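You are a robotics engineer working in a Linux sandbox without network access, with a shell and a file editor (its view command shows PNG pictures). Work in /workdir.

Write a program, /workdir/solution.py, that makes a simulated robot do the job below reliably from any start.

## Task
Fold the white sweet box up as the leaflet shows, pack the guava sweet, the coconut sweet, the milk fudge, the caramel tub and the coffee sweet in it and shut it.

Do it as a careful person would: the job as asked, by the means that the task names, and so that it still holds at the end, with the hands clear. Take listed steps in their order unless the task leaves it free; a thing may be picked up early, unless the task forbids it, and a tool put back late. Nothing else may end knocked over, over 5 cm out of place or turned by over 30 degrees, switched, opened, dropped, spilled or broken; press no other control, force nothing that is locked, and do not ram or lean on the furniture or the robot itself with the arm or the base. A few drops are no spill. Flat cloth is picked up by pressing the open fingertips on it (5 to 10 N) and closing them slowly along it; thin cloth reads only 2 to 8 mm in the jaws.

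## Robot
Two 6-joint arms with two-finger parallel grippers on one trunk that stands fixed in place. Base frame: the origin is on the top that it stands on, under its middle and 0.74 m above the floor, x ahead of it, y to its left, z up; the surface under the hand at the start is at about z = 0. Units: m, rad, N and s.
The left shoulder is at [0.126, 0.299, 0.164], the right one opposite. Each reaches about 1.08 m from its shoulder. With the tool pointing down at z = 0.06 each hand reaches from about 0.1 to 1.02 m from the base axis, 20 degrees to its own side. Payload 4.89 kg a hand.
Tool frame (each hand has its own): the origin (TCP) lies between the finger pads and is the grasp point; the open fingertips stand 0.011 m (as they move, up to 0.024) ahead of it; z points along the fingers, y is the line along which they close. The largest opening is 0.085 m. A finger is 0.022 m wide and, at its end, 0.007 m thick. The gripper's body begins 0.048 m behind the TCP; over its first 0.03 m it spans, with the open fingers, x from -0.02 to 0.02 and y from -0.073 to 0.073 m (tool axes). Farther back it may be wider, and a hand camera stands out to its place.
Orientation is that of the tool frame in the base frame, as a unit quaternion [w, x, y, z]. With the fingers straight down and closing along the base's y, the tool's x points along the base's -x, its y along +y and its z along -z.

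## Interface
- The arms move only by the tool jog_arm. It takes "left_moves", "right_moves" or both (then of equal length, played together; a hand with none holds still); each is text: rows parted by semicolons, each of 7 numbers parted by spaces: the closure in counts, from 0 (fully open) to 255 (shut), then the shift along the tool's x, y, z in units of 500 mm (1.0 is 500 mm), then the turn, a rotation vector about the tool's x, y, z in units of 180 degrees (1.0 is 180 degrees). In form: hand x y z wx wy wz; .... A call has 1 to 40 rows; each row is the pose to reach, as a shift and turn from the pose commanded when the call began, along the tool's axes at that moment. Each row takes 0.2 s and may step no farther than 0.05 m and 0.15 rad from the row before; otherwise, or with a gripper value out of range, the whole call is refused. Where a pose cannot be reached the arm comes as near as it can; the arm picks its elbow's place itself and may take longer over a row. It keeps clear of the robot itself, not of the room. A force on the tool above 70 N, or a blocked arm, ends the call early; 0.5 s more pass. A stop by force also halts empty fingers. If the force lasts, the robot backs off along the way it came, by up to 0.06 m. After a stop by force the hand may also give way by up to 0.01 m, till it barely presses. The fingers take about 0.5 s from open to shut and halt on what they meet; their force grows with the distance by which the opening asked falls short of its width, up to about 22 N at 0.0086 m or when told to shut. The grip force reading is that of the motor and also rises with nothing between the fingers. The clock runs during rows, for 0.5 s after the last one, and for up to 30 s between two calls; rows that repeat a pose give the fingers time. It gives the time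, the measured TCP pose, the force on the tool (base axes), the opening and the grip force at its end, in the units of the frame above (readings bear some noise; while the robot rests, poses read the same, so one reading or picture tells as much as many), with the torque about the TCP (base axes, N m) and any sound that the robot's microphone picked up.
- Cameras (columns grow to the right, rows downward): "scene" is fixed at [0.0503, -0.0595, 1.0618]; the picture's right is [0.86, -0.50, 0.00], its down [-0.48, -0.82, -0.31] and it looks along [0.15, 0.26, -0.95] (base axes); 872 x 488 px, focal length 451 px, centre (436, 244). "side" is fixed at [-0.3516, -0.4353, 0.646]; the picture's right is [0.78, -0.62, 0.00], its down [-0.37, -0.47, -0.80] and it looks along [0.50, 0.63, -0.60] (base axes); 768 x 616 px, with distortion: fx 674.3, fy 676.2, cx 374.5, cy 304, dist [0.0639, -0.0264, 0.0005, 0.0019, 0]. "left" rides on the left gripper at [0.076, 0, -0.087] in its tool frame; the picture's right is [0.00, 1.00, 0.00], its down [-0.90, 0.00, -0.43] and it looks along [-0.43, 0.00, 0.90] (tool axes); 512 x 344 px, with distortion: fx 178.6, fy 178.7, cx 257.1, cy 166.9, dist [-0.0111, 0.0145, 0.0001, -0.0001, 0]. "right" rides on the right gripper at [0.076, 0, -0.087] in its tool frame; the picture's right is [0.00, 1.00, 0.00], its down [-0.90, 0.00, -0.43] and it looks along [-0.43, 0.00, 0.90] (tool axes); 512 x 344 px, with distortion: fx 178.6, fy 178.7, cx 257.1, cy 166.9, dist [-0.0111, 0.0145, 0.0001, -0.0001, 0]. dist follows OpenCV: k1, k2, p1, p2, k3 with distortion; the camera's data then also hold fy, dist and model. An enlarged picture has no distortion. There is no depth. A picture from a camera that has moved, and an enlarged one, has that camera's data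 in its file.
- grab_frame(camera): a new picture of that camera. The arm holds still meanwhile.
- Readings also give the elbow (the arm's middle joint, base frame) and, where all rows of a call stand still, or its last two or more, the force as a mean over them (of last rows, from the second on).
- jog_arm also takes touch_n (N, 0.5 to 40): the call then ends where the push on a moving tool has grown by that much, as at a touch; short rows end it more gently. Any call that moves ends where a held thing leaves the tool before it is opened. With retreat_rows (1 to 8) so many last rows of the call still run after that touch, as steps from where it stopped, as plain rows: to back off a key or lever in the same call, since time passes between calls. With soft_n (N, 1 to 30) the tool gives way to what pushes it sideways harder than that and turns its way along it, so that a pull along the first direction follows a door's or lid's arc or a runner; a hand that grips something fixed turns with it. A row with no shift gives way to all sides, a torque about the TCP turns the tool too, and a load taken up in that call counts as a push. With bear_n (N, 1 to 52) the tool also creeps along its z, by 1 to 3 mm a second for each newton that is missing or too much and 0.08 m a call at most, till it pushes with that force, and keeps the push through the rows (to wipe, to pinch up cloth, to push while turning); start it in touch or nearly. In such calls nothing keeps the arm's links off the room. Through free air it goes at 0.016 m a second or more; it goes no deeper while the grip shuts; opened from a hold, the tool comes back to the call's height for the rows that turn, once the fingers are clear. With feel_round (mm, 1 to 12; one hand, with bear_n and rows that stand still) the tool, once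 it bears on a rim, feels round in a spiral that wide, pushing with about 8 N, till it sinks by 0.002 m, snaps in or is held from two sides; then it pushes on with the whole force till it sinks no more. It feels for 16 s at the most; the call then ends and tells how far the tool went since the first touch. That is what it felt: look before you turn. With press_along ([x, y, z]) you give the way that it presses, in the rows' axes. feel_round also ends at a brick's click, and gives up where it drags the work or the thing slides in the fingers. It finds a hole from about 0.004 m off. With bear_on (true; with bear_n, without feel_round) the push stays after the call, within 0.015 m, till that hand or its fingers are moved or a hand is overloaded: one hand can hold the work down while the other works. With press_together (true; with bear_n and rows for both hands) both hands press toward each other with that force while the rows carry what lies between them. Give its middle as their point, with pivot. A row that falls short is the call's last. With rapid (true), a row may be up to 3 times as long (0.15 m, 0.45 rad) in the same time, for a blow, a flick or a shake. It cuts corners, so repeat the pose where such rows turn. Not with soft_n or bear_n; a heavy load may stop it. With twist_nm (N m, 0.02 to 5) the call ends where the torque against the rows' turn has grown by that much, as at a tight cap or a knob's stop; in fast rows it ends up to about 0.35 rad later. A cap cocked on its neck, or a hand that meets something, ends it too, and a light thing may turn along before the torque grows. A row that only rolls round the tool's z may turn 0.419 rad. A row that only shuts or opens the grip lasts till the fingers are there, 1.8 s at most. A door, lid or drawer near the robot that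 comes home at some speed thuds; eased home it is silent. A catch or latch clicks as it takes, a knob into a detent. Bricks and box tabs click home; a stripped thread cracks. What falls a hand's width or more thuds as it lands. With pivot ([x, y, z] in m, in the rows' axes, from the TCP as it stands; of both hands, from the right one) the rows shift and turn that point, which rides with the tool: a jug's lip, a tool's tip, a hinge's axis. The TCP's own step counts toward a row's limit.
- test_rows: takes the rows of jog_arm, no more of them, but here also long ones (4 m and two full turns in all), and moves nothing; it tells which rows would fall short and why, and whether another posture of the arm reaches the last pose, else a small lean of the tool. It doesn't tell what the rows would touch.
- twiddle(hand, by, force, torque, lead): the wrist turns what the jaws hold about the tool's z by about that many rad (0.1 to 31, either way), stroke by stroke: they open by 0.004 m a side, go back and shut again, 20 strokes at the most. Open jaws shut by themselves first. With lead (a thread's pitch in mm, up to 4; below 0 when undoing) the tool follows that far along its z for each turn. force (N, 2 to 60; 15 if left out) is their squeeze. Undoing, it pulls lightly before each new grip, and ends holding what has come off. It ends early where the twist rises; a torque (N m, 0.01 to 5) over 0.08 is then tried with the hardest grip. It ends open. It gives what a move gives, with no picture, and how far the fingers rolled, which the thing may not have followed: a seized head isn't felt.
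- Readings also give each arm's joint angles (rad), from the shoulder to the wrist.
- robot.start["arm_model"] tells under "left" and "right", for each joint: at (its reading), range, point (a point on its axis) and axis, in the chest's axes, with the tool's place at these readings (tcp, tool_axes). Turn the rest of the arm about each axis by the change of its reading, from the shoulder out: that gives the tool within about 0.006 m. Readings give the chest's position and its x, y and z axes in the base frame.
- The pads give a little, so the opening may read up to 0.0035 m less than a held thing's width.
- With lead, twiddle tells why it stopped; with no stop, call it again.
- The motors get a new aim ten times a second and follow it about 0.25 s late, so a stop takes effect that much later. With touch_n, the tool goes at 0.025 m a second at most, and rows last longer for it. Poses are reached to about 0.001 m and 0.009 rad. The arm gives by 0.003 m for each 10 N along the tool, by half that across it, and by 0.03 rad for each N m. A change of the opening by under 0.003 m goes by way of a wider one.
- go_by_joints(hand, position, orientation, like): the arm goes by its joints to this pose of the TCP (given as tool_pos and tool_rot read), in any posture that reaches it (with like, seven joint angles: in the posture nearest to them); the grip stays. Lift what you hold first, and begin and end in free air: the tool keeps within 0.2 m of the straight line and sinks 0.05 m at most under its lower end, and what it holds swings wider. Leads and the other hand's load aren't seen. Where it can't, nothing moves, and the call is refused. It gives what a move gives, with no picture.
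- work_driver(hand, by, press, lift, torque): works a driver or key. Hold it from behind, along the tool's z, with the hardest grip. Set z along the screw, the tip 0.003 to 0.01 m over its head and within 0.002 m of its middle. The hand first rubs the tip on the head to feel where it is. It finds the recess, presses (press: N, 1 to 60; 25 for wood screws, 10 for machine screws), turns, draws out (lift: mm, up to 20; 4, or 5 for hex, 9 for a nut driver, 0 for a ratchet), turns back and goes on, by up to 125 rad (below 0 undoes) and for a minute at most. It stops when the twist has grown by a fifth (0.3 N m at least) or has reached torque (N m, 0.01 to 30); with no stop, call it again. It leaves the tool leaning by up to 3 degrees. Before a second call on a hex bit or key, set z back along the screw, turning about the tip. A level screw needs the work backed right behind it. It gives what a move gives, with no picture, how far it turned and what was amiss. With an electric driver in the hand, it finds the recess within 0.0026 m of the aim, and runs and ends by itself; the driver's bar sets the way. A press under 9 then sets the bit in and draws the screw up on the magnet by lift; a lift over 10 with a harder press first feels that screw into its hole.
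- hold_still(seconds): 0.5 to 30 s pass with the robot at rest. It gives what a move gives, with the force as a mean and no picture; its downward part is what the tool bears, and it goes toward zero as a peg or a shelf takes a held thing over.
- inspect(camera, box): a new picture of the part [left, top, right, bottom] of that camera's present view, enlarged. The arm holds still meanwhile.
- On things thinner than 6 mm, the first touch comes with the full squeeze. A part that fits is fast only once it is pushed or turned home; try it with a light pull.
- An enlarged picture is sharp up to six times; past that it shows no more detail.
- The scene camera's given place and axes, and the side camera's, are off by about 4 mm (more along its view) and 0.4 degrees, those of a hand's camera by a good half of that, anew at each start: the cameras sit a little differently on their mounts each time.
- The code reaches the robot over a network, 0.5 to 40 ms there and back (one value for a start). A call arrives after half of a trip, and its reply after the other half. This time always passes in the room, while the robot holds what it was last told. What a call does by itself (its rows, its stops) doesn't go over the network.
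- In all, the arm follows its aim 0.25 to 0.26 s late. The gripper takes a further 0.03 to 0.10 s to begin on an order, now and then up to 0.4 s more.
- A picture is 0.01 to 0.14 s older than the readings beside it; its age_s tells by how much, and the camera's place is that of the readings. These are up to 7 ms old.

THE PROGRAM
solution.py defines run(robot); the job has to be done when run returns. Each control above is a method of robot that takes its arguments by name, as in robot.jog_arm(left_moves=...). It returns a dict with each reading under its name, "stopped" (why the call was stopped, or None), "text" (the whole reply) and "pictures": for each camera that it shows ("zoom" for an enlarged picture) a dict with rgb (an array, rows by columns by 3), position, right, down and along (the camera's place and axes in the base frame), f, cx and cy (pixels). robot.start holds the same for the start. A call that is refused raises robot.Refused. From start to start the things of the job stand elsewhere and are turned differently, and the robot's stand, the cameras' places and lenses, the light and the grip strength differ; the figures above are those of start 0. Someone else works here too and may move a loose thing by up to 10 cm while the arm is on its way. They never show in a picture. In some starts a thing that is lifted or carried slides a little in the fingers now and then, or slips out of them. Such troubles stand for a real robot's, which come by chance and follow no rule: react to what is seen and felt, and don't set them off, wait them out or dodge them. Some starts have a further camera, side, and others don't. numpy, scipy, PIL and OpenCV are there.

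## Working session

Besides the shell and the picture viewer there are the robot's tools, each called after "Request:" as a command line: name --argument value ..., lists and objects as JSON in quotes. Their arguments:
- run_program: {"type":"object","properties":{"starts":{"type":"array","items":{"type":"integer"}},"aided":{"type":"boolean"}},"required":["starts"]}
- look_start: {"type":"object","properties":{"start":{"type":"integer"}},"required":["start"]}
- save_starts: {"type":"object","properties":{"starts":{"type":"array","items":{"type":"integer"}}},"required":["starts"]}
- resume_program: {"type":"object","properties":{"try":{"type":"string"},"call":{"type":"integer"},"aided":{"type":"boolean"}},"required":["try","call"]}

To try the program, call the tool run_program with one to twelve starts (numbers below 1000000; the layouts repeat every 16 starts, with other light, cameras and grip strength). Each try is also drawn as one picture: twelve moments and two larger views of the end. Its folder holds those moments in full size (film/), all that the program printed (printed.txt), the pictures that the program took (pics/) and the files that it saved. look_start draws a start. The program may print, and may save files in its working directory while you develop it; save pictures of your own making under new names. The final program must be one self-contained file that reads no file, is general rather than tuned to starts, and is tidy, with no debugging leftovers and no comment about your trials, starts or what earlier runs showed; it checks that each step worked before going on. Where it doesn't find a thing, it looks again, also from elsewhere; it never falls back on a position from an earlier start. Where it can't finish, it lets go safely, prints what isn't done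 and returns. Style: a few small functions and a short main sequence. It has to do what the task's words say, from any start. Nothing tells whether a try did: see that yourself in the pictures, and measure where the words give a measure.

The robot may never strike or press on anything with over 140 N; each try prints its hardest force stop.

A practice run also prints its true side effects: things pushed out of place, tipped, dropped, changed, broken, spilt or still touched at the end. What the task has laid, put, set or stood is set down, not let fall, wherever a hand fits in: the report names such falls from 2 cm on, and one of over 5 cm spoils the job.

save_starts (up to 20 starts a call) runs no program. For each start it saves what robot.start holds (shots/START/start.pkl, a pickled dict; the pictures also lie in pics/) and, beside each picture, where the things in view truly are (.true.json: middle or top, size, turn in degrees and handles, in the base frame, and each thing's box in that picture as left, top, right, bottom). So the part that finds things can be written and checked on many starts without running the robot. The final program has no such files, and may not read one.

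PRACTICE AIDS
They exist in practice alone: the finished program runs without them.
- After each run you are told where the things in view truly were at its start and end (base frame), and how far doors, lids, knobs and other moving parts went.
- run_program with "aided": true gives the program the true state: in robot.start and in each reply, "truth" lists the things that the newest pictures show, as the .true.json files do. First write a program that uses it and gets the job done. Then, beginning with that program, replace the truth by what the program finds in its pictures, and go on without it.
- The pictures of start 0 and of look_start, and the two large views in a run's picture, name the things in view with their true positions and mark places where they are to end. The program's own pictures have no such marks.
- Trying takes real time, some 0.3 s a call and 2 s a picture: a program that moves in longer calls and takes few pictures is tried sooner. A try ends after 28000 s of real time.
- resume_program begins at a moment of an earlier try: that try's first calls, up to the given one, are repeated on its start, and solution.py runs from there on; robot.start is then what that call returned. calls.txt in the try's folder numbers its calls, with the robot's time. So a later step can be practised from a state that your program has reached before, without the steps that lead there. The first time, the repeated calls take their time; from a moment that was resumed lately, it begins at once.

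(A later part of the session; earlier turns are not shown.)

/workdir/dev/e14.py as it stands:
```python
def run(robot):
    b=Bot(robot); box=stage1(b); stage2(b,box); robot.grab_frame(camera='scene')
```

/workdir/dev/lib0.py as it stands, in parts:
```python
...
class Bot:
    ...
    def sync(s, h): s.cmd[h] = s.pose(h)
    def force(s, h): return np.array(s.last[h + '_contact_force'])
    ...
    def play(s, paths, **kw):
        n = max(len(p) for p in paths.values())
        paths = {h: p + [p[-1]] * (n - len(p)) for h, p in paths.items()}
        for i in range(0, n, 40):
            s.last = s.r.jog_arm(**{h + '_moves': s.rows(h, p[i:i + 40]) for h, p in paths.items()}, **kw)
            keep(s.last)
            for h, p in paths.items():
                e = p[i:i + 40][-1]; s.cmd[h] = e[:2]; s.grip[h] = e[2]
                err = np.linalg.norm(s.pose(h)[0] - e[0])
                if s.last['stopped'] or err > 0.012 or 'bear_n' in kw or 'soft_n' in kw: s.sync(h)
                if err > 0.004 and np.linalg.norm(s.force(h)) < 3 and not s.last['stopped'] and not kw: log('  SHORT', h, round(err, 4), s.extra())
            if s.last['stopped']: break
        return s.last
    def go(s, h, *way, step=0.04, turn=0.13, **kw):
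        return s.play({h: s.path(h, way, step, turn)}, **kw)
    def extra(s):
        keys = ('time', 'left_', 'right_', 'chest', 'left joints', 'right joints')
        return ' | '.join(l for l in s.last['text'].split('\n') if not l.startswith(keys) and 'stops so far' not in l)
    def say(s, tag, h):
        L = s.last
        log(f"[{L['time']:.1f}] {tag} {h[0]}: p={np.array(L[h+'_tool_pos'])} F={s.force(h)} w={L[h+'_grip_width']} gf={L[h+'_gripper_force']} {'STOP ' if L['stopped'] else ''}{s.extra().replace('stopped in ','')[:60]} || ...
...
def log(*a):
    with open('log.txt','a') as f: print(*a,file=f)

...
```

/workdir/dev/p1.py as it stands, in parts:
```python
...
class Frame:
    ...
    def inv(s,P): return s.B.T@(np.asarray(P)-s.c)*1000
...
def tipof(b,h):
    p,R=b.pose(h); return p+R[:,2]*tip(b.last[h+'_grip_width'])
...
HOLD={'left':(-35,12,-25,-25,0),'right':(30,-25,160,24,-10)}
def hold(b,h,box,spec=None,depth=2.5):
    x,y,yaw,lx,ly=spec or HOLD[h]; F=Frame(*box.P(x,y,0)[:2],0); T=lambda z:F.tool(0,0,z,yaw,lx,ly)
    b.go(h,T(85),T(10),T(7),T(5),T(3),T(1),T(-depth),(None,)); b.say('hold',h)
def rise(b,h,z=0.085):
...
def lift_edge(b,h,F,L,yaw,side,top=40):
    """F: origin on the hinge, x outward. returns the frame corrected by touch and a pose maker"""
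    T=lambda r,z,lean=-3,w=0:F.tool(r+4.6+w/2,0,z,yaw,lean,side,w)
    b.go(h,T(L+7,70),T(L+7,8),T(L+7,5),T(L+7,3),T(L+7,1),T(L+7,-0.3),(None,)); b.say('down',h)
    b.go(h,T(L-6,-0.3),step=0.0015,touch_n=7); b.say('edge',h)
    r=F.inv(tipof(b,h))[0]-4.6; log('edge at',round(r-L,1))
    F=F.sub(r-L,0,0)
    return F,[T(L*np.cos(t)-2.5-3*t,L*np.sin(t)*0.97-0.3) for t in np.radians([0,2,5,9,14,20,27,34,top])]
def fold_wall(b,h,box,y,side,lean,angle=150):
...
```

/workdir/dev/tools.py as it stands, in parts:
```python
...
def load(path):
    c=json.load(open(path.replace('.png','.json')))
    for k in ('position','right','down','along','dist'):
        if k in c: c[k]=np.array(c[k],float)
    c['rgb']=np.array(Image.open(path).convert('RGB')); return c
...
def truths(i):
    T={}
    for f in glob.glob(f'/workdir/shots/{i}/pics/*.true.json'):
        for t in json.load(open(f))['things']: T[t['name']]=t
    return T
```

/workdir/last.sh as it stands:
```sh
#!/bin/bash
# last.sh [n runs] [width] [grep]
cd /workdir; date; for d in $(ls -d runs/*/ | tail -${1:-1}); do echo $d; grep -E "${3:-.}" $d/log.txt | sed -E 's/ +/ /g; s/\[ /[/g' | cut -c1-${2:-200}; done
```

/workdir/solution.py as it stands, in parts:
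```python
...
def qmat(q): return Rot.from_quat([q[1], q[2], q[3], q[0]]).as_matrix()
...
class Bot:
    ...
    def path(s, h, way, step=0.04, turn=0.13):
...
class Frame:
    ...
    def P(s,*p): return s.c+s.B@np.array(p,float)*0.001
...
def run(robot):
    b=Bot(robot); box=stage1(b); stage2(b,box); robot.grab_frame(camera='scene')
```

View /workdir/pics/leaf.png

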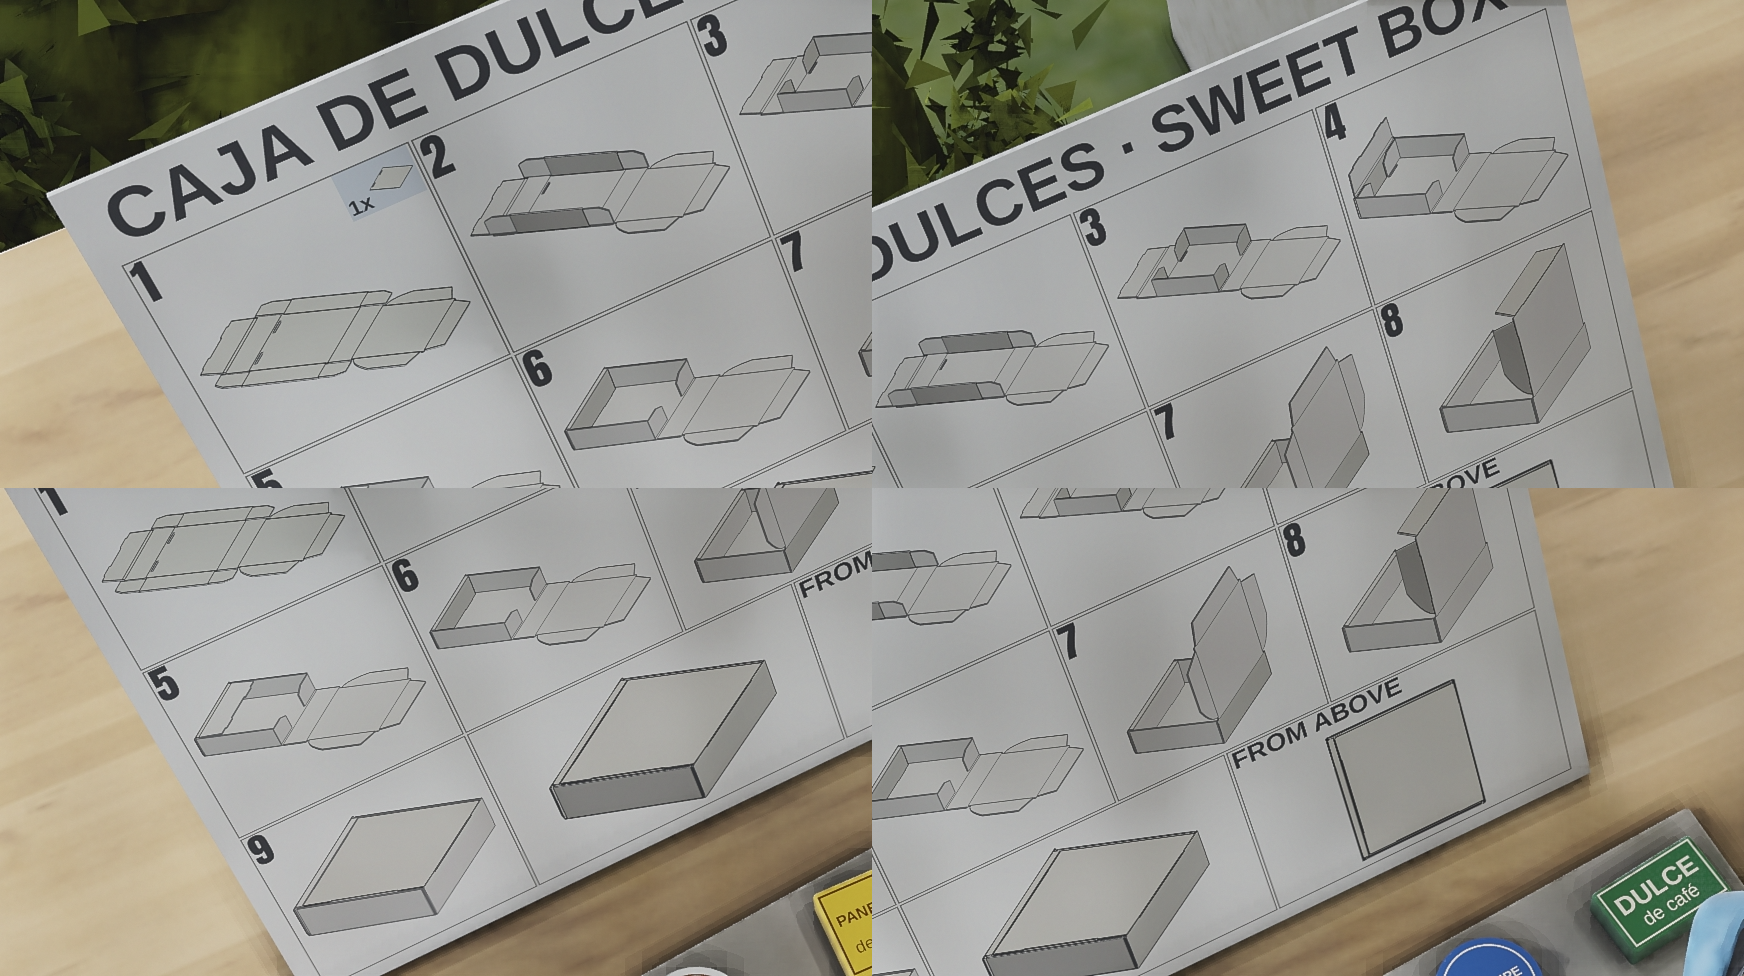

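View /workdir/start0/pics/000_scene.png

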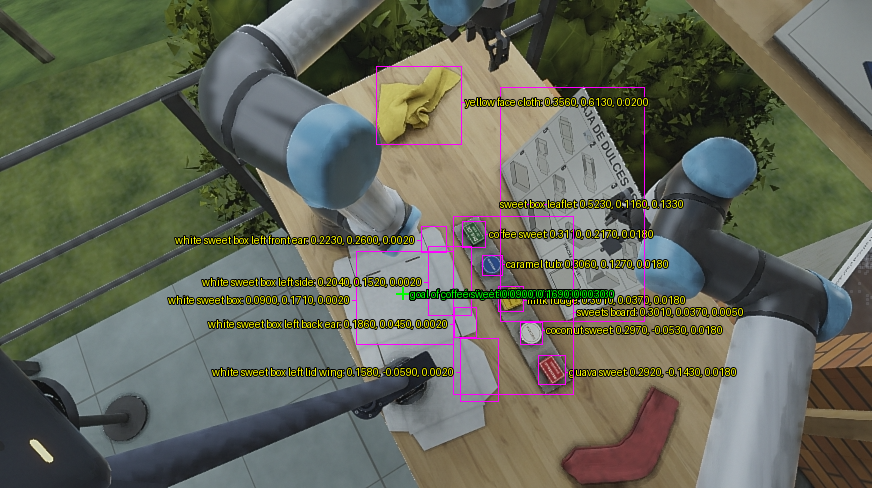

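```bash
cd /workdir; ls runs; ./last.sh 3 170 | head -70; cat dev/mock.py; cat dev/kin.py
```

```text
002_start14
003_start14
004_start12
005_start12
006_start12
007_start12
008_start12
009_start13
010_start12
011_start12
012_start12
013_start12
014_start12
015_start12
016_start12
017_start12
018_start12
018_start13
018_start15
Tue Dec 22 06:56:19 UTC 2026
runs/018_start12/
[12.9] hold r: p=[0.1266 0.1472 0.029 ] F=[0.2 -2.9 11.8] w=0.0 gf=29.7 || BOX [86, 177, 2] -179 t0
[14.8] drag r: p=[0.0592 0.1672 0.029 ] F=[3.3 -2. 9.6] w=0.0 gf=29.3 || BOX [38, 193, 2] -178 t0
[18.1] hold r: p=[0.0788 0.1655 0.0289] F=[-1.8 -4.2 14.8] w=0.0 gf=28.6 || BOX [37, 193, 2] -178 t0
[20.7] down l: p=[-0.1157 0.2063 0.0259] F=[0. -0.4 0.3] w=0.0 gf=32.0 || BOX [38, 193, 2] -178 t0
[22.9] edge l: p=[-0.1062 0.2074 0.0256] F=[-0.3 -0.1 0.3] w=0.0 gf=31.7 STOP row 9 (left hand): the force on the tool changed by as much || BOX [40, 194, 2] -178 t0
edge at -1.6
[25.3] lifted l: p=[-0.0892 0.2076 0.0565] F=[-0.4 -1.2 -0.1] w=0.0 gf=31.1 || BOX [43, 193, 2] -178 t0; rs=1
[27.4] over l: p=[-0.0308 0.2119 0.0475] F=[0. -0.7 0. ] w=0.0 gf=31.1 || BOX [43, 193, 2] -178 t0; rs=1
[29.2] set l: p=[-0.0885 0.2081 0.0994] F=[0.1 0. 0.4] w=0.0 gf=31.3 || BOX [43, 193, 2] -178 t0; rs=1
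 SHORT right 0.0049 
[35.2] pinch l: p=[-0.0521 0.1653 0.0479] F=[-0.5 0.6 0. ] w=0.0 gf=31.5 || BOX [43, 193, 2] -178 t0; rs=1
[36.1] carried l: p=[-0.0614 0.1639 0.0484] F=[-0.1 -0.2 -0.6] w=0.0 gf=31.3 || BOX [43, 193, 2] -178 t0; rs=1
[37.9] left it l: p=[-0.0635 0.1654 0.1009] F=[0.5 -1.1 1.1] w=0.0359 gf=0.0 || BOX [43, 193, 2] -178 t0; rs=1
[42.0] hold l: p=[-0.0159 0.1977 0.0285] F=[0. 1.6 15.3] w=0.0 gf=28.8 || BOX [43, 193, 2] -178 t0; rs=1
 SHORT right 0.0054 
[44.4] down r: p=[0.1837 0.1414 0.0282] F=[0.8 0.2 0.6] w=0.0 gf=31.4 || BOX [43, 193, 2] -178 t0; rs=1
[46.8] edge r: p=[0.1697 0.1414 0.0286] F=[-0.6 0.2 0.5] w=0.0 gf=31.8 || BOX [43, 193, 2] -178 t0; rs=1
edge at -4.2
 SHORT right 0.0054 
[49.1] lifted r: p=[0.1504 0.1431 0.0594] F=[0. -0.4 -0.6] w=0.0 gf=31.8 || BOX [43, 193, 2] -178 t0; rs=1
 SHORT right 0.0061 
[51.3] over r: p=[0.0937 0.1444 0.0506] F=[0.2 0.5 0.6] w=0.0 gf=31.7 || BOX [43, 193, 2] -178 t0; rs=1
 SHORT right 0.0058 
[53.0] set r: p=[0.15 0.1417 0.1044] F=[-0.4 -0.3 -0.5] w=0.0 gf=31.6 || BOX [43, 193, 2] -178 t0; rs=1
 SHORT right 0.0055 
 SHORT right 0.0059 
[57.1] swept r: p=[0.1105 0.1306 0.0537] F=[-0.2 -0.3 -0.2] w=0.0446 gf=0.1 || BOX [43, 193, 2] -178 t0; rs=1
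 SHORT right 0.0049 
[58.9] pinched r: p=[0.1184 0.1307 0.0554] F=[-0.4 0. -0.2] w=0.0076 gf=0.1 || BOX [43, 193, 2] -178 t0; rs=1
 SHORT right 0.0052 
[60.6] ear r: p=[0.1135 0.1042 0.089 ] F=[-0.3 0.2 -0.1] w=0.0364 gf=0.1 || BOX [43, 193, 2] -178 t0; rs=1
 SHORT right 0.0053 
 SHORT right 0.007 
[65.3] swept r: p=[0.1095 0.2335 0.0579] F=[0.6 0.7 -0.1] w=0.0449 gf=0.0 || BOX [43, 193, 2] -178 t0; rs=1
 SHORT right 0.0065 
[67.1] pinched r: p=[0.1177 0.2321 0.0597] F=[-0.2 0.1 -0.5] w=0.0084 gf=0.0 || BOX [43, 193, 2] -178 t0; rs=1
 SHORT right 0.0065 
[68.8] ear r: p=[0.1133 0.2577 0.0934] F=[0.2 -0.1 -0.2] w=0.0356 gf=0.0 || BOX [43, 193, 2] -178 t0; rs=1
 SHORT right 0.0072 
 SHORT right 0.0066 
[77.5] hold r: p=[0.0668 0.1572 0.0301] F=[0.2 0. 0.8] w=0.0003 gf=31.7 || BOX [43, 194, 2] -178 t0; rs=1
[82.0] swept l: p=[-0.058 0.1333 0.0495] F=[0.6 0.3 0.9] w=0.0448 gf=0.0 || BOX [43, 194, 2] -178 t0; rs=1
[83.7] pinched l: p=[-0.0655 0.1346 0.0516] F=[0. 0.7 0.3] w=0.0073 gf=0.0 || BOX [43, 194, 2] -178 t0; rs=1
[85.5] ear l: p=[-0.0601 0.1101 0.0863] F=[0.1 0.9 -0.3] w=0.0364 gf=0.0 || BOX [43, 194, 2] -178 t0; rs=1
[90.2] swept l: p=[-0.0574 0.2331 0.0504] F=[0.7 0.3 -0.3] w=0.0452 gf=0.0 || BOX [43, 194, 2] -178 t0; rs=1
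[91.9] pinched l: p=[-0.0656 0.233 0.0533] F=[0. -0.6 0.4] w=0.0081 gf=0.0 || BOX [43, 194, 2] -178 t0; rs=1
[93.7] ear l: p=[-0.0617 0.2596 0.0863] F=[0.5 0.6 -0.1] w=0.0361 gf=0.1 || BOX [43, 194, 2] -178 t0; rs=1
 SHORT right 0.005 
runs/018_start13/
[14.2] hold r: p=[0.0595 0.1628 0.0289] F=[-1.3 -2.7 10.6] w=0.0 gf=32.9 || BOX [32, 201, 2] 156 t0
[15.9] drag r: p=[0.0574 0.1147 0.0291] F=[1.9 1.6 5.4] w=0.0 gf=33.3 || BOX [31, 169, 2] 154 t0
[19.2] hold r: p=[0.057 0.1298 0.029 ] F=[-3.6 -1.8 8.4] w=0.0 gf=33.2 || BOX [31, 169, 2] 154 t0
[20.1] drag r: p=[0.0568 0.1193 0.0288] F=[0.4 3.5 7.9] w=0.0 gf=32.8 || BOX [31, 162, 2] 154 t0
[23.4] hold r: p=[0.057 0.1234 0.0287] F=[-1.9 -3.4 14.1] w=0.0 gf=32.7 || BOX [31, 162, 2] 154 t0
[26.3] down l: p=[-0.095 0.2473 0.0256] F=[0.3 0.1 1.7] w=0.0002 gf=34.7 || BOX [31, 162, 2] 154 t0
[28.3] edge l: p=[-0.0895 0.2446 0.0259] F=[-0.7 -0.6 0.5] w=0.0002 gf=34.7 STOP row 7 (left hand): the force on the tool changed by as much || BOX [32, 161, 2] 154 t0
edge at 0.7
[30.6] lifted l: p=[-0.0761 0.238 0.0552] F=[0.6 -0.6 0. ] w=0.0002 gf=35.1 || BOX [33, 161, 2] 154 t0
[32.7] over l: p=[-0.0207 0.2124 0.0473] F=[0.2 -0.1 0.4] w=0.0002 gf=34.4 || BOX [33, 161, 2] 154 t0
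[34.4] set l: p=[-0.0729 0.2363 0.0996] F=[-0.3 -1.2 -0.8] w=0.0002 gf=34.4 || BOX [33, 161, 2] 154 t0
 SHORT right 0.0042 
[40.6] pinch l: p=[-0.0621 0.1823 0.0474] F=[0.4 0.6 -0.7] w=0.0002 gf=33.4 || BOX [33, 161, 2] 154 t0
[42.3] carried l: p=[-0.062 0.1641 0.0473] F=[-0.4 -0.2 -0.1] w=0.0002 gf=33.1 || BOX [33, 161, 2] 154 t0
[44.2] left it l: p=[-0.0623 0.1645 0.0992] F=[0.2 -0.7 0. ] w=0.036 gf=0.1 || BOX [33, 161, 2] 154 t0
[48.4] hold l: p=[-0.0142 0.1993 0.0285] F=[1.1 4.9 17.4] w=0.0001 gf=33.1 || BOX [33, 161, 2] 154 t0
 SHORT right 0.0058 
[50.7] down r: p=[0.1824 0.1434 0.029 ] F=[-0.5 -0.2 0.3] w=0.0 gf=32.2 || BOX [33, 161, 2] 154 t0
[53.0] edge r: p=[0.168 0.1433 0.0286] F=[-0.1 0. 0.3] w=0.0 gf=31.9 || BOX [33, 161, 2] 154 t0
"""kinematic stand-in for the robot: reports rows with little clearance"""
import sys, pickle, importlib.util, traceback
sys.path.insert(0,'/workdir/dev')
import kin
from tools import *
class Mock:
    class Refused(Exception): pass
    def __init__(s,i,lim=0.036):
        s.start=pickle.load(open(f'/workdir/shots/{i}/start.pkl','rb')); s.truth=list(truths(i).values()); s.start['truth']=s.truth
        s.P={h:(np.array(s.start[h+'_tool_pos']),qmat(s.start[h+'_tool_rot'])) for h in ('left','right')}
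        s.w={h:0.085 for h in s.P}; s.q={h:kin.ik(h,*s.P[h]) for h in s.P}; s.t=0; s.lim=lim; s.mock=True; s.n=0; s.worst=[]
    def reply(s):
        r=dict(time=s.t,stopped=None,text='',truth=s.truth,pictures=s.start['pictures'])
        for h in s.P:
            r.update({h+'_tool_pos':list(s.P[h][0].round(4)),h+'_tool_rot':mquat(s.P[h][1]),h+'_contact_force':[0,0,0],h+'_torque':[0,0,0],h+'_grip_width':round(s.w[h],4),h+'_gripper_force':0,h+'_joint angles':kin.q7(s.q[h])})
        return r
    def jog_arm(s,left_moves=None,right_moves=None,**kw):
        rows={h:np.array([[float(v) for v in r.split()] for r in m.split(';')]) for h,m in (('left',left_moves),('right',right_moves)) if m}
        P0=dict(s.P); worst=(9,); s.n+=1
        n=len(next(iter(rows.values()))); assert n<=40
        if 'touch_n' in kw: n=max(1,int(n*0.6))
        for i in range(n):
            for h,r in rows.items():
                p=P0[h][0]+P0[h][1]@r[i,1:4]*0.5; R=P0[h][1]@Rot.from_rotvec(r[i,4:]*np.pi).as_matrix()
                k=3 if kw.get('rapid') else 1
                rv=Rot.from_matrix(s.P[h][1].T@R).as_rotvec()
                assert np.linalg.norm(p-s.P[h][0])<=0.05*k and np.linalg.norm(rv)<=(0.419 if np.linalg.norm(rv[:2])<1e-3 else 0.15*k),'step'
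                s.P[h]=(p,R); s.w[h]=0.085*(1-r[i,0]/255); q=kin.ik(h,p,R)
                if q is None: worst=min(worst,(-1,'noik',h,i,tuple(p.round(3))))
                else:
                    if np.abs(q-s.q[h]).max()>1.5: worst=min(worst,(-0.6,'jump J%d'%(np.abs(q-s.q[h]).argmax()+1),h,i,tuple(p.round(3))))
                    s.q[h]=q
            for h in rows:
                o='left' if h=='right' else 'right'
                c=kin.clear(h,s.q[h],s.w[h],other=kin.caps(o,s.q[o],s.w[o])); worst=min(worst,(round(float(c[0]),3),c[1],h,i,tuple(s.P[h][0].round(3))))
        s.t+=0.2*n+0.5
        if len(rows)==1 and 'right' in rows and max(P0['right'][0][2],s.P['right'][0][2])<0.03 and P0['right'][0][0]<0.17 and s.w['right']<0.001 and not kw and abs(P0['right'][0][2]-s.P['right'][0][2])<1e-4 and s.n<16:
            t=[t for t in s.truth if t['name']=='white sweet box'][0]; t['centre']=list(np.array(t['centre'])+0.8*(s.P['right'][0]-P0['right'][0]))
        if worst[0]<s.lim:
            fr=[f'{f.name}:{f.lineno}' for f in traceback.extract_stack() if 'solution' in f.filename or 'sol_' in f.filename]
            print('TIGHT',s.n,str(worst).replace('np.float64',''),fr[:3]); s.worst.append(worst)
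        r=s.reply(); r['stopped']='touch' if 'touch_n' in kw else None; return r
    def hold_still(s,seconds): s.t+=seconds; return s.reply()
    def grab_frame(s,camera): return s.reply()
    def inspect(s,camera,box): return s.reply()
class Cut(Exception): pass
def loadsol(path):
    spec=importlib.util.spec_from_file_location('sol',path); m=importlib.util.module_from_spec(spec); spec.loader.exec_module(m); return m
if __name__=='__main__':
    import os; os.chdir('/tmp')
    m=loadsol('/workdir/solution.py')
    for a in sys.argv[1:]:
        if ':' in a:      # run:call  -> state saved by the program
            d,n=a.split(':'); d=glob.glob(f'/workdir/runs/{d}*')[0]
            S=[json.loads(l) for l in open(d+'/states.txt')]; S=S[-1] if n=='end' else min(S,key=lambda r:abs(r['time']-float(n)))
            r=Mock(int(d.split('start')[-1])%16); r.start.update(S); r.truth=S.get('truth') or r.truth
            r.P={h:(np.array(S[h+'_tool_pos']),qmat(S[h+'_tool_rot'])) for h in r.P}; r.q={h:kin.ik(h,*r.P[h]) for h in r.P}; r.w={h:S[h+'_grip_width'] for h in r.P}
        else: r=Mock(int(a))
        m.run(r); print('start',a,'time',round(r.t),'calls',r.n)
import numpy as np
from lib0 import rx,ry,rz,DOWN,tip,unit,Z
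M=np.diag([1.,-1,1])
LO=np.array([-2.967,-1.658,0.035,-1.152,-2.967,-3.054]); HI=np.array([2.967,1.955,2.862,4.765,2.967,3.054])
BASE=np.array([0.06,-0.42,0.164])
def Rx(a): c,s=np.cos(a),np.sin(a); return np.array([[1,0,0],[0,c,-s],[0,s,c]])
def Ry(a): c,s=np.cos(a),np.sin(a); return np.array([[c,0,s],[0,1,0],[-s,0,c]])
def Rz(a): c,s=np.cos(a),np.sin(a); return np.array([[c,-s,0],[s,c,0],[0,0,1]])
def fk(h,q):
    A=Rz(q[0]); n=A[:,1]; S=BASE+0.138*n
    d1=A@[np.sin(q[1]),0,np.cos(q[1])]; d2=A@[np.sin(q[1]+q[2]),0,np.cos(q[1]+q[2])]
    E=S+0.425*d1-0.131*n; W1=E+0.392*d2; W2=W1+0.127*n
    P=A@Ry(q[1]+q[2]-q[3]); W=W2+0.1*P[:,0]
    R=P@Rx(-(q[4]-np.pi/2))@Rz(-q[5])@DOWN
    pts=dict(B=BASE,S=S,E=E,W1=W1,W2=W2,W=W,n=n,d1=d1,d2=d2,a=P[:,0],p=W+0.242*R[:,2])
    if h=='left': pts={k:M@v for k,v in pts.items()}; R=M@R@M
    pts['R']=R; return pts
def ik(h,p,R,flip=False):
    p=np.asarray(p,float)
    if h=='left': p=M@p; R=M@R@M
    W=p-0.242*R[:,2]-BASE; r=np.hypot(W[0],W[1])
    if r<0.1345: return None
    q1=np.arctan2(W[1],W[0])-np.arcsin(0.134/r)
    A=Rz(q1); Q=A.T@R@DOWN     # Ry(pitch) Rx(b) Rz(-q6)
    z=Q[:,2]; b=-np.arcsin(np.clip(z[1],-1,1)); pitch=np.arctan2(z[0],z[2])
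    if flip: b=np.pi-b; pitch+=np.pi
    q5=(np.pi/2-b+np.pi)%(2*np.pi)-np.pi
    T=(Ry(pitch)@Rx(b)).T@Q; q6=-np.arctan2(T[1,0],T[0,0])
    w=A.T@W-0.1*Ry(pitch)[:,0]; d2=w[0]**2+w[2]**2
    c=(d2-0.425**2-0.392**2)/(2*0.425*0.392)
    if abs(c)>1: return None
    q3=np.arccos(c); q2=np.arctan2(w[0],w[2])-np.arctan2(0.392*np.sin(q3),0.425+0.392*c)
    q4=(q2+q3-pitch-1.8+np.pi)%(2*np.pi)-np.pi+1.8
    return np.array([(q1+np.pi)%(2*np.pi)-np.pi,q2,q3,q4,q5,q6])
def caps(h,q,w=0.03):
    k=fk(h,q); n=k['n']; R=k['R']; p=k['p']; t=lambda *v:p+R@np.array(v)
    C={'base':(k['B']-[0,0,0.12],k['B']+[0,0,0.02],0.068),
       'shoulder':(k['S']-0.10*n,k['S']+0.02*n,0.062),
       'upper':(k['S'],k['S']+0.4*k['d1'],0.05),
       'elbow':(k['E']+0.02*n,k['E']+0.14*n,0.058),
       'fore':(k['E'],k['W1'],0.04),
       'w1':(k['W1']-0.02*n,k['W1']+0.12*n,0.041),
       'w2':(k['W2']-0.01*k['a'],k['W2']+0.11*k['a'],0.041),
       'w3':(k['W']-0.02*R[:,2],t(0,0,-0.10),0.041),
       'cam':(t(0.04,0,-0.11),t(0.08,0,-0.10),0.026),
       'palm':(t(0,-0.040-0.12*w,-0.065),t(0,0.040+0.12*w,-0.065),0.024),
       'knuck':(t(0,-w/2-0.015,-0.035),t(0,w/2+0.015,-0.035),0.017),
       'f1':(t(0,-w/2-.003,-0.02),t(0,-w/2-.003,tip(w)-0.01),0.011),'f2':(t(0,w/2+.003,-0.02),t(0,w/2+.003,tip(w)-0.01),0.011)}
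    return C
POLE={'foot':(np.array([0,0,0.]),np.array([0,0,0.03]),0.052),'bracket':(np.array([-0.085,0,0.088]),np.array([0.04,0,0.088]),0.032),'tube':(np.array([0,0,0.1]),np.array([-0.2,0,0.94]),0.021)}
def segd(A,B):
    """min distances between two capsule sets"""
    p1=np.array([c[0] for c in A.values()])[:,None]; d1=np.array([c[1] for c in A.values()])[:,None]-p1
    p2=np.array([c[0] for c in B.values()])[None]; d2=np.array([c[1] for c in B.values()])[None]-p2
    r=p1-p2; a=(d1*d1).sum(-1); e=(d2*d2).sum(-1); f=(d2*r).sum(-1); c=(d1*r).sum(-1); b=(d1*d2).sum(-1)
    s=np.clip((b*f-c*e)/np.maximum(a*e-b*b,1e-12),0,1); t=np.clip((b*s+f)/e,0,1); s=np.clip((b*t-c)/a,0,1)
    D=np.linalg.norm(r+d1*s[...,None]-d2*t[...,None],axis=-1)-np.array([c[2] for c in A.values()])[:,None]-np.array([c[2] for c in B.values()])[None]
    i,j=np.unravel_index(D.argmin(),D.shape); return D[i,j],list(A)[i]+'/'+list(B)[j]
def sub(C,*k): return {n:C[n] for n in k}
HAND=('w3','cam','palm','knuck','f1','f2')
def clear(h,q,w=0.03,other=None,extra=None):
    if q is None: return -1,'noik'
    m=np.minimum(q-LO,HI-q)
    if m.min()<0: return -0.5,'J%d'%(m.argmin()+1)
    C=caps(h,q,w)
    d,n=segd(C,POLE)
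    out=[(d+0.03,n),segd(sub(C,'w1','w2',*HAND),sub(C,'base','shoulder','upper')),segd(sub(C,'cam','palm','knuck','f1','f2'),sub(C,'fore')),segd(sub(C,'cam','knuck','f1','f2'),sub(C,'w1'))]
    lo=min(((min(C[n][0][2],C[n][1][2])-C[n][2]+0.03),n+'/table') for n in ('w1','w2','w3','cam','palm')); out.append(lo)
    if other is not None: d,n=segd(C,other); out.append((d,n+'(o)'))
    if extra is not None: out.append(segd(C,extra))
    return min(out)
def q6(j): return np.array([j[0],j[1],j[3],j[4],j[5],j[6]])
def q7(q): return [float(v) for v in (q[0],q[1],0,q[2],q[3],q[4],q[5])]
```

```bash
cd /workdir; ls runs/018_start12; head -c 1500 runs/018_start12/calls.txt; echo; head -c 1200 runs/018_start12/states.txt
```

```text
calls.txt
film
film.png
log.txt
pics
printed.txt
solution.py
states.txt
1 5.6 s jog_arm
2 8.7 s jog_arm
3 12.9 s jog_arm
4 14.8 s jog_arm
5 15.6 s jog_arm
6 18.1 s jog_arm
7 20.7 s jog_arm
8 22.9 s jog_arm
9 25.3 s jog_arm
10 27.4 s jog_arm
11 29.2 s jog_arm
12 32.4 s jog_arm
13 35.2 s jog_arm
14 36.1 s jog_arm
15 37.9 s jog_arm
16 42.0 s jog_arm
17 44.4 s jog_arm
18 46.8 s jog_arm
19 49.1 s jog_arm
20 51.3 s jog_arm
21 53.0 s jog_arm
22 54.4 s jog_arm
23 57.1 s jog_arm
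24 58.9 s jog_arm
25 60.6 s jog_arm
26 62.6 s jog_arm
27 65.3 s jog_arm
28 67.1 s jog_arm
29 68.8 s jog_arm
30 70.4 s jog_arm
31 73.3 s jog_arm
32 77.5 s jog_arm
33 79.2 s jog_arm
34 82.0 s jog_arm
35 83.7 s jog_arm
36 85.5 s jog_arm
37 87.4 s jog_arm
38 90.2 s jog_arm
39 91.9 s jog_arm
40 93.7 s jog_arm
41 95.1 s jog_arm
42 98.3 s jog_arm
43 98.3 s grab_frame

{"stopped": null, "time": 5.6, "left_tool_pos": [-0.1949, 0.2024, 0.1451], "left_tool_rot": [0.064, 0.704, 0.704, 0.062], "left_contact_force": [0.3, -0.1, -0.3], "left_torque": [-0.07, 0.01, -0.02], "left_grip_width": 0.0, "left_gripper_force": 31.1, "left_joint angles": [2.14, -0.244, 0.0, 2.302, 1.965, 1.723, 0.576], "left_elbow": [0.1099, 0.5094, 0.5763], "right_tool_pos": [0.4744, 0.0095, 0.3209], "right_tool_rot": [0.0, 0.0, 1.0, 0.0], "right_contact_force": [-0.9, -0.3, -0.5], "right_torque": [-0.04, 0.02, 0.01], "right_grip_width": 0.0852, "right_gripper_force": 0.1, "right_joint angles": [0.576, 0.215, 0.0, 1.398, 1.613, 1.571, 0.578], "right_elbow": [0.1329, -0.3678, 0.5801], "left joints allow a turn about the tool's z of": [3.491, -2.443], "chest position": [0.0001, 0.0, 0.1639], "chest axes": [[1.0, 0.0, 0.0], [0.0, 1.0, 0.0], [0.0, 0.0, 1.0]], "truth": [{"name": "white sweet box", "centre": [0.085, 0.176, 0.002], "size": [0.183, 0.168, 0.003], "yaw": -179.0, "tilt": 0, "foot_top_z": [0.0, 0.003]}, {"name": "guava sweet", "centre": [0.299, 0.297, 0.018], "size": [0.052, 0.036, 0.018], "yaw": -86.0, "tilt": 0, "foot_top_z": [0.009, 0.027]}, {"name": "white sweet box ins
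```

```bash
cd /workdir/dev; cat > replay.py <<'EOF'
import sys,json,pickle,glob,os,importlib.util
sys.path.insert(0,'/workdir/dev')
from tools import *
d=glob.glob(f'/workdir/runs/{sys.argv[1]}*')[0]; i=int(d.split('start')[-1])%16
S=[json.loads(l) for l in open(d+'/states.txt')]
os.chdir('/tmp')
spec=importlib.util.spec_from_file_location('sol',d+'/solution.py'); m=importlib.util.module_from_spec(spec); spec.loader.exec_module(m)
class R:
    def __init__(s):
        s.start=pickle.load(open(f'/workdir/shots/{i}/start.pkl','rb')); s.start['truth']=list(truths(i).values()); s.k=0
        s.P={h:(np.array(s.start[h+'_tool_pos']),qmat(s.start[h+'_tool_rot'])) for h in ('left','right')}
        print(s.P['right'][0],s.start['right_tool_rot'],s.P['left'][0],s.start['left_tool_rot'])
    def jog_arm(s,left_moves=None,right_moves=None,**kw):
        r=S[s.k]; s.k+=1; r['text']=''
        for h,mv in (('left',left_moves),('right',right_moves)):
            if not mv: continue
            v=np.array([float(x) for x in mv.split(';')[-1].split()]); p,Q=s.P[h]
            s.P[h]=(p+Q@v[1:4]*.5,Q@Rot.from_rotvec(v[4:]*np.pi).as_matrix())
            pm,Rm=np.array(r[h+'_tool_pos']),qmat(r[h+'_tool_rot'])
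            print(s.k,h[0],s.P[h][0].round(3),'dp',((pm-s.P[h][0])*1000).round(1),'dr',(Rot.from_matrix(Rm@s.P[h][1].T).as_rotvec()*1000).round(0),'F',r[h+'_contact_force'],'STOP' if r['stopped'] else '')
            if r['stopped']: s.P[h]=(pm,Rm)
        return r
    def grab_frame(s,**k): return S[-1]
m.run(R())
EOF
python3 replay.py 018_start12 | sed -E 's/ +/ /g'
```

```text
[0.4745 0.0095 0.321 ] [0.0, 0.0, 1.0, 0.0] [0.4493 0.4843 0.2537] [0.0, 0.0, 1.0, 0.0]
1 l [-0.194 0.2 0.144] dp [-0.8 2.4 1. ] dr [-3. -4. -0.] F [0.3, -0.1, -0.3] 
2 r [0.217 0.13 0.154] dp [ 0.5 -0.6 -1.8] dr [-3. -2. 2.] F [-0.3, 0.6, -0.2] 
3 r [0.125 0.148 0.025] dp [ 1.6 -0.3 3.8] dr [1. 3. 2.] F [0.2, -2.9, 11.8] 
4 r [0.056 0.167 0.025] dp [2.9 0.7 3.8] dr [ 4. -4. 1.] F [3.3, -2.0, 9.6] 
5 r [0.056 0.167 0.045] dp [ 0.4 0.5 -1.9] dr [2. 0. 0.] F [-0.5, -0.1, -0.5] 
6 r [0.078 0.166 0.024] dp [ 0.9 -0.1 5.2] dr [ 2. 3. -0.] F [-1.8, -4.2, 14.8] 
7 l [-0.115 0.207 0.025] dp [-0.9 -0.4 0.4] dr [ 3. 0. -1.] F [0.0, -0.4, 0.3] 
8 l [-0.102 0.207 0.025] dp [-4.4 -0. 0.1] dr [ 1. 1. -1.] F [-0.3, -0.1, 0.3] STOP
9 l [-0.089 0.208 0.056] dp [-0.6 -0.5 0.5] dr [ 3. 3. -1.] F [-0.4, -1.2, -0.1] 
10 l [-0.03 0.211 0.048] dp [-1.1 0.7 -0.2] dr [ 2. -3. 6.] F [0.0, -0.7, 0.0] 
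11 l [-0.087 0.208 0.101] dp [-1.8 -0.1 -1.5] dr [-1. -3. 6.] F [0.1, 0.0, 0.4] 
12 r [0.217 0.13 0.154] dp [ 1.8 -0.5 4.5] dr [ 4. 2. -0.] F [-0.6, 0.9, 0.6] 
13 l [-0.052 0.165 0.048] dp [-0.5 0.3 0.2] dr [ 3. -3. 3.] F [-0.5, 0.6, 0.0] 
14 l [-0.061 0.164 0.048] dp [0.1 0.3 0.7] dr [ 1. -5. 4.] F [-0.1, -0.2, -0.6] 
15 l [-0.061 0.164 0.1 ] dp [-2. 1.5 1.3] dr [-2. -5. 4.] F [0.5, -1.1, 1.1] 
16 l [-0.015 0.199 0.024] dp [-0.9 -1.3 4.5] dr [-2. -3. 0.] F [0.0, 1.6, 15.3] 
17 r [0.181 0.142 0.024] dp [ 2.8 -0.6 4.6] dr [7. 0. 3.] F [0.8, 0.2, 0.6] 
18 r [0.168 0.142 0.024] dp [ 1.8 -0.6 5. ] dr [7. 0. 3.] F [-0.6, 0.2, 0.5] 
19 r [0.149 0.142 0.054] dp [0.9 1.1 5.2] dr [7. 0. 3.] F [0.0, -0.4, -0.6] 
20 r [0.091 0.142 0.046] dp [2.7 2.4 4.9] dr [ 3. -1. 3.] F [0.2, 0.5, 0.6] 
21 r [0.148 0.142 0.099] dp [ 1.8 -0.3 5.5] dr [ 6. -1. 3.] F [-0.4, -0.3, -0.5] 
22 r [0.157 0.074 0.051] dp [ 2.3 -1.1 4.9] dr [ 4. 1. -0.] F [-0.9, 0.0, 0.7] 
23 r [0.108 0.131 0.048] dp [ 2.7 -0.4 5.2] dr [ 3. -0. 0.] F [-0.2, -0.3, -0.2] 
24 r [0.116 0.131 0.051] dp [ 2.1 -0.3 4.4] dr [ 6. -0. 0.] F [-0.4, 0.0, -0.2] 
25 r [0.111 0.106 0.085] dp [ 2.2 -1.8 4.3] dr [ 6. -0. 0.] F [-0.3, 0.2, -0.1] 
26 r [0.16 0.29 0.054] dp [ 3.5 -1. 3.8] dr [ 0. -1. 3.] F [-0.1, 0.5, -0.2] 
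27 r [0.108 0.234 0.051] dp [ 1.7 -0.4 6.8] dr [ 6. -3. -1.] F [0.6, 0.7, -0.1] 
28 r [0.116 0.233 0.053] dp [ 1.4 -0.8 6.3] dr [ 6. -3. -1.] F [-0.2, 0.1, -0.5] 
29 r [0.111 0.258 0.087] dp [ 2. -0.7 6.2] dr [ 6. -3. -1.] F [0.2, -0.1, -0.2] 
30 r [0.217 0.13 0.154] dp [ 0.8 -1.7 6.9] dr [9. 0. 1.] F [-0.1, 0.3, -0.3] 
31 l [-0.194 0.2 0.144] dp [-0.6 2.2 0.8] dr [-3. -7. -0.] F [0.2, -0.3, 0.1] 
32 r [0.065 0.158 0.024] dp [ 1.4 -0.8 6.4] dr [ 4. -4. 3.] F [0.2, 0.0, 0.8] 
33 l [-0.109 0.078 0.053] dp [-1.1 -1.9 0.7] dr [-2. -2. 1.] F [0.7, 0.3, -0.1] 
34 l [-0.056 0.134 0.05 ] dp [-1.8 -1.1 -0.4] dr [-2. -0. -1.] F [0.6, 0.3, 0.9] 
35 l [-0.065 0.135 0.052] dp [-0.8 -0.2 -0.8] dr [-2. -0. -1.] F [0.0, 0.7, 0.3] 
36 l [-0.06 0.11 0.086] dp [-0.4 0.6 0.2] dr [-2. -0. -1.] F [0.1, 0.9, -0.3] 
37 l [-0.109 0.29 0.054] dp [-1.2 0.1 -1.4] dr [-1. -6. 0.] F [0.2, 0.3, -0.5] 
38 l [-0.056 0.234 0.051] dp [-1.2 -0.8 -0.7] dr [1. 1. 0.] F [0.7, 0.3, -0.3] 
39 l [-0.065 0.233 0.053] dp [-0.9 0.1 -0.1] dr [1. 1. 0.] F [0.0, -0.6, 0.4] 
40 l [-0.06 0.258 0.087] dp [-2. 1.2 -0.9] dr [-0. 2. 2.] F [0.5, 0.6, -0.1] 
41 l [-0.194 0.2 0.144] dp [ 0.8 -1.4 -1.2] dr [-3. -4. -0.] F [0.6, -0.6, 1.0] 
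42 r [0.217 0.13 0.154] dp [ 2.1 -1.7 4.2] dr [0. 0. 1.] F [0.5, 0.0, -0.6] 
```

```bash
cd /workdir/dev; python3 - <<'EOF'
import json
S=[json.loads(l) for l in open('/workdir/runs/018_start12/states.txt')]
for k in (5,6,7,8): print(k+1,S[k]['right_contact_force'],S[k]['right_tool_pos'])
EOF
python3 - <<'EOF'
import re
p='/workdir/dev/lib0.py'; s=open(p).read()
s=s.replace("""            if s.last['stopped']: break
""","""            if s.last['stopped']:
                for h in s.cmd: s.sync(h)
                break
""").replace("keys = ('time', 'left_', 'right_', 'chest', 'left joints', 'right joints')","keys = ('time', 'left_', 'right_', 'chest', 'left joints', 'right joints', 'head')")
open(p,'w').write(s)
p='/workdir/dev/p1.py'; s=open(p).read()
s=s.replace("def hold(b,h,box,spec=None,depth=2.5):","def hold(b,h,box,spec=None,depth=6.5):").replace("T(3),T(1),T(-depth),(None,))","T(3),T(1),T(-1),T(-depth),(None,))")
s=s.replace("""    b.go(h,T(L-6,-0.3),step=0.0015,touch_n=7); b.say('edge',h)
    r=F.inv(tipof(b,h))[0]-4.6; log('edge at',round(r-L,1))
""","""    r=L-1.5
    for i in range(6):
        b.go(h,T(r,-0.3),(None,),(None,),step=0.003); f=(F.B.T@b.force(h))[0]
        if f>7: break
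        r-=(11-f)/4
    b.say('edge',h); cmd=r
    r=F.inv(tipof(b,h))[0]-4.6; log('edge at',round(r-L,1),'cmd',round(cmd-L,1),'f',round(f,1))
""").replace("T(L*np.cos(t)-2.5-3*t","T(L*np.cos(t)-3-3*t")
open(p,'w').write(s)
EOF
cat lib0.py p1.py e14.py > ../solution.py; python3 mock.py 12
```

```text
6 [-1.8, -4.2, 14.8] [0.0788, 0.1655, 0.0289]
7 [-2.3, -3.4, 15.7] [0.0789, 0.1656, 0.0289]
8 [0.5, -0.3, 2.0] [0.0803, 0.166, 0.0293]
9 [0.5, -0.5, 1.9] [0.0803, 0.166, 0.0293]
TIGHT 37 (0.032, 'w3/w1(o)', 'right', 6, ((0.099), (0.269), (0.051))) ['run:200', 'stage2:194', 'fold_ear:165']
TIGHT 39 (0.014, 'w3/w1(o)', 'right', 5, ((0.1), (0.258), (0.087))) ['run:200', 'stage2:194', 'fold_ear:167']
TIGHT 40 (0.035, 'w3/w1(o)', 'right', 0, ((0.124), (0.233), (0.101))) ['run:200', 'stage2:195', 'go:55']
start 12 time 105 calls 52
```

Request:
run_program --starts '[12]' --aided true

```text
start 12: the program ran to its end; ended at 106 s after 50 calls; force stops 0; side effects: none; picture: runs/019_start12/film.png
truly, at the start (base frame, m): white sweet box middle [0.085, 0.176, 0.002], turned -179.0 degrees; guava sweet middle [0.299, 0.297, 0.018], turned -86.0 degrees; white sweet box inside top [0.085, 0.175, 0.003], turned -179.0 degrees; coconut sweet middle [0.299, 0.207, 0.018], turned -90.0 degrees; milk fudge middle [0.298, 0.117, 0.018], turned -96.0 degrees; caramel tub middle [0.298, 0.027, 0.018], turned -90.0 degrees; coffee sweet middle [0.298, -0.063, 0.018], turned -87.0 degrees; sweet box leaflet middle [0.513, 0.045, 0.133], turned -73.0 degrees; yellow face cloth middle [0.356, 0.613, 0.02], its own corners [[0.258, 0.627, 0.003], [0.335, 0.555, 0.003], [0.529, 0.632, 0.003], [0.325, 0.723, 0.005]], 34% lying open; sweets board middle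 [0.298, 0.117, 0.005], turned -90.0 degrees; white sweet box left front ear middle [0.2, 0.288, 0.002], turned to -0.0 degrees (shut 90.0, open 0.0); white sweet box left back ear middle [0.203, 0.07, 0.002], turned to 0.0 degrees (shut 90.0, open 0.0); white sweet box left lid wing middle [0.195, -0.037, 0.002], turned to 0.0 degrees (shut 90.0, open 0.0)
truly, at the end (base frame, m): white sweet box middle [0.042, 0.195, 0.002], turned -178.0 degrees; guava sweet middle [0.299, 0.297, 0.018], turned -86.0 degrees; white sweet box inside top [0.042, 0.194, 0.003], turned -178.0 degrees; coconut sweet middle [0.299, 0.207, 0.018], turned -90.0 degrees; milk fudge middle [0.298, 0.117, 0.018], turned -96.0 degrees; caramel tub middle [0.298, 0.027, 0.018], turned -90.0 degrees; coffee sweet middle [0.298, -0.063, 0.018], turned -87.0 degrees; white sweet box left back ear middle [0.161, 0.091, 0.002], turned to 0.4 degrees (shut 90.0, open 0.0); sweets board middle [0.298, 0.117, 0.005], turned -90.0 degrees; white sweet box left side middle [0.158, 0.199, 0.002], turned to 0.1 degrees (shut 90.0, open 0.0); white sweet box right side middle [-0.074, 0.192, 0.008], turned to 14.4 degrees (shut 90.0, open 0.0); white sweet box right front ear middle [-0.077, 0.302, 0.008], turned to -0.0 degrees (shut 90.0, open 0.0); white sweet box right back ear middle [-0.07, 0.084, 0.008], turned to 0.1 degrees (shut 90.0, open 0.0); white sweet box left lid wing middle [0.154, -0.017, 0.002], turned to 0.0 degrees (shut 90.0, open 0.0); white sweet box back wall middle [0.045, 0.087, 0.002], turned to 0.0 degrees (shut 90.0, open 0.0); white sweet box left front ear middle [0.154, 0.309, 0.002], turned to 0.1 degrees (shut 90.0, open 0.0)
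truly, parts that move: white sweet box left front ear turns from 90 (shut) to 0 (open) degrees: -0 at the start, -0 to 0.1 on the way, 0.1 at the end; white sweet box left back ear turns from 90 (shut) to 0 (open) degrees: 0 at the start, 0 to 0.4 on the way, 0.4 at the end; white sweet box left lid wing turns from 90 (shut) to 0 (open) degrees: 0 at the start, 0 to 0 on the way, 0 at the end; white sweet box right side turns from 90 (shut) to 0 (open) degrees: 0 at the start, 0 to 39.1 on the way, 14.4 at the end; white sweet box right front ear turns from 90 (shut) to 0 (open) degrees: -0 at the start, -0 to -0 on the way, -0 at the end; white sweet box right back ear turns from 90 (shut) to 0 (open) degrees: 0 at the start, 0 to 0.2 on the way, 0.1 at the end; white sweet box front wall turns from 90 (shut) to 0 (open) degrees: -0 at the start, -0 to 0.5 on the way, 0.4 at the end; white sweet box wall top turns from 90 (shut) to 0 (open) degrees: -0 at the start, -0 to -0 on the way, -0 at the end
```

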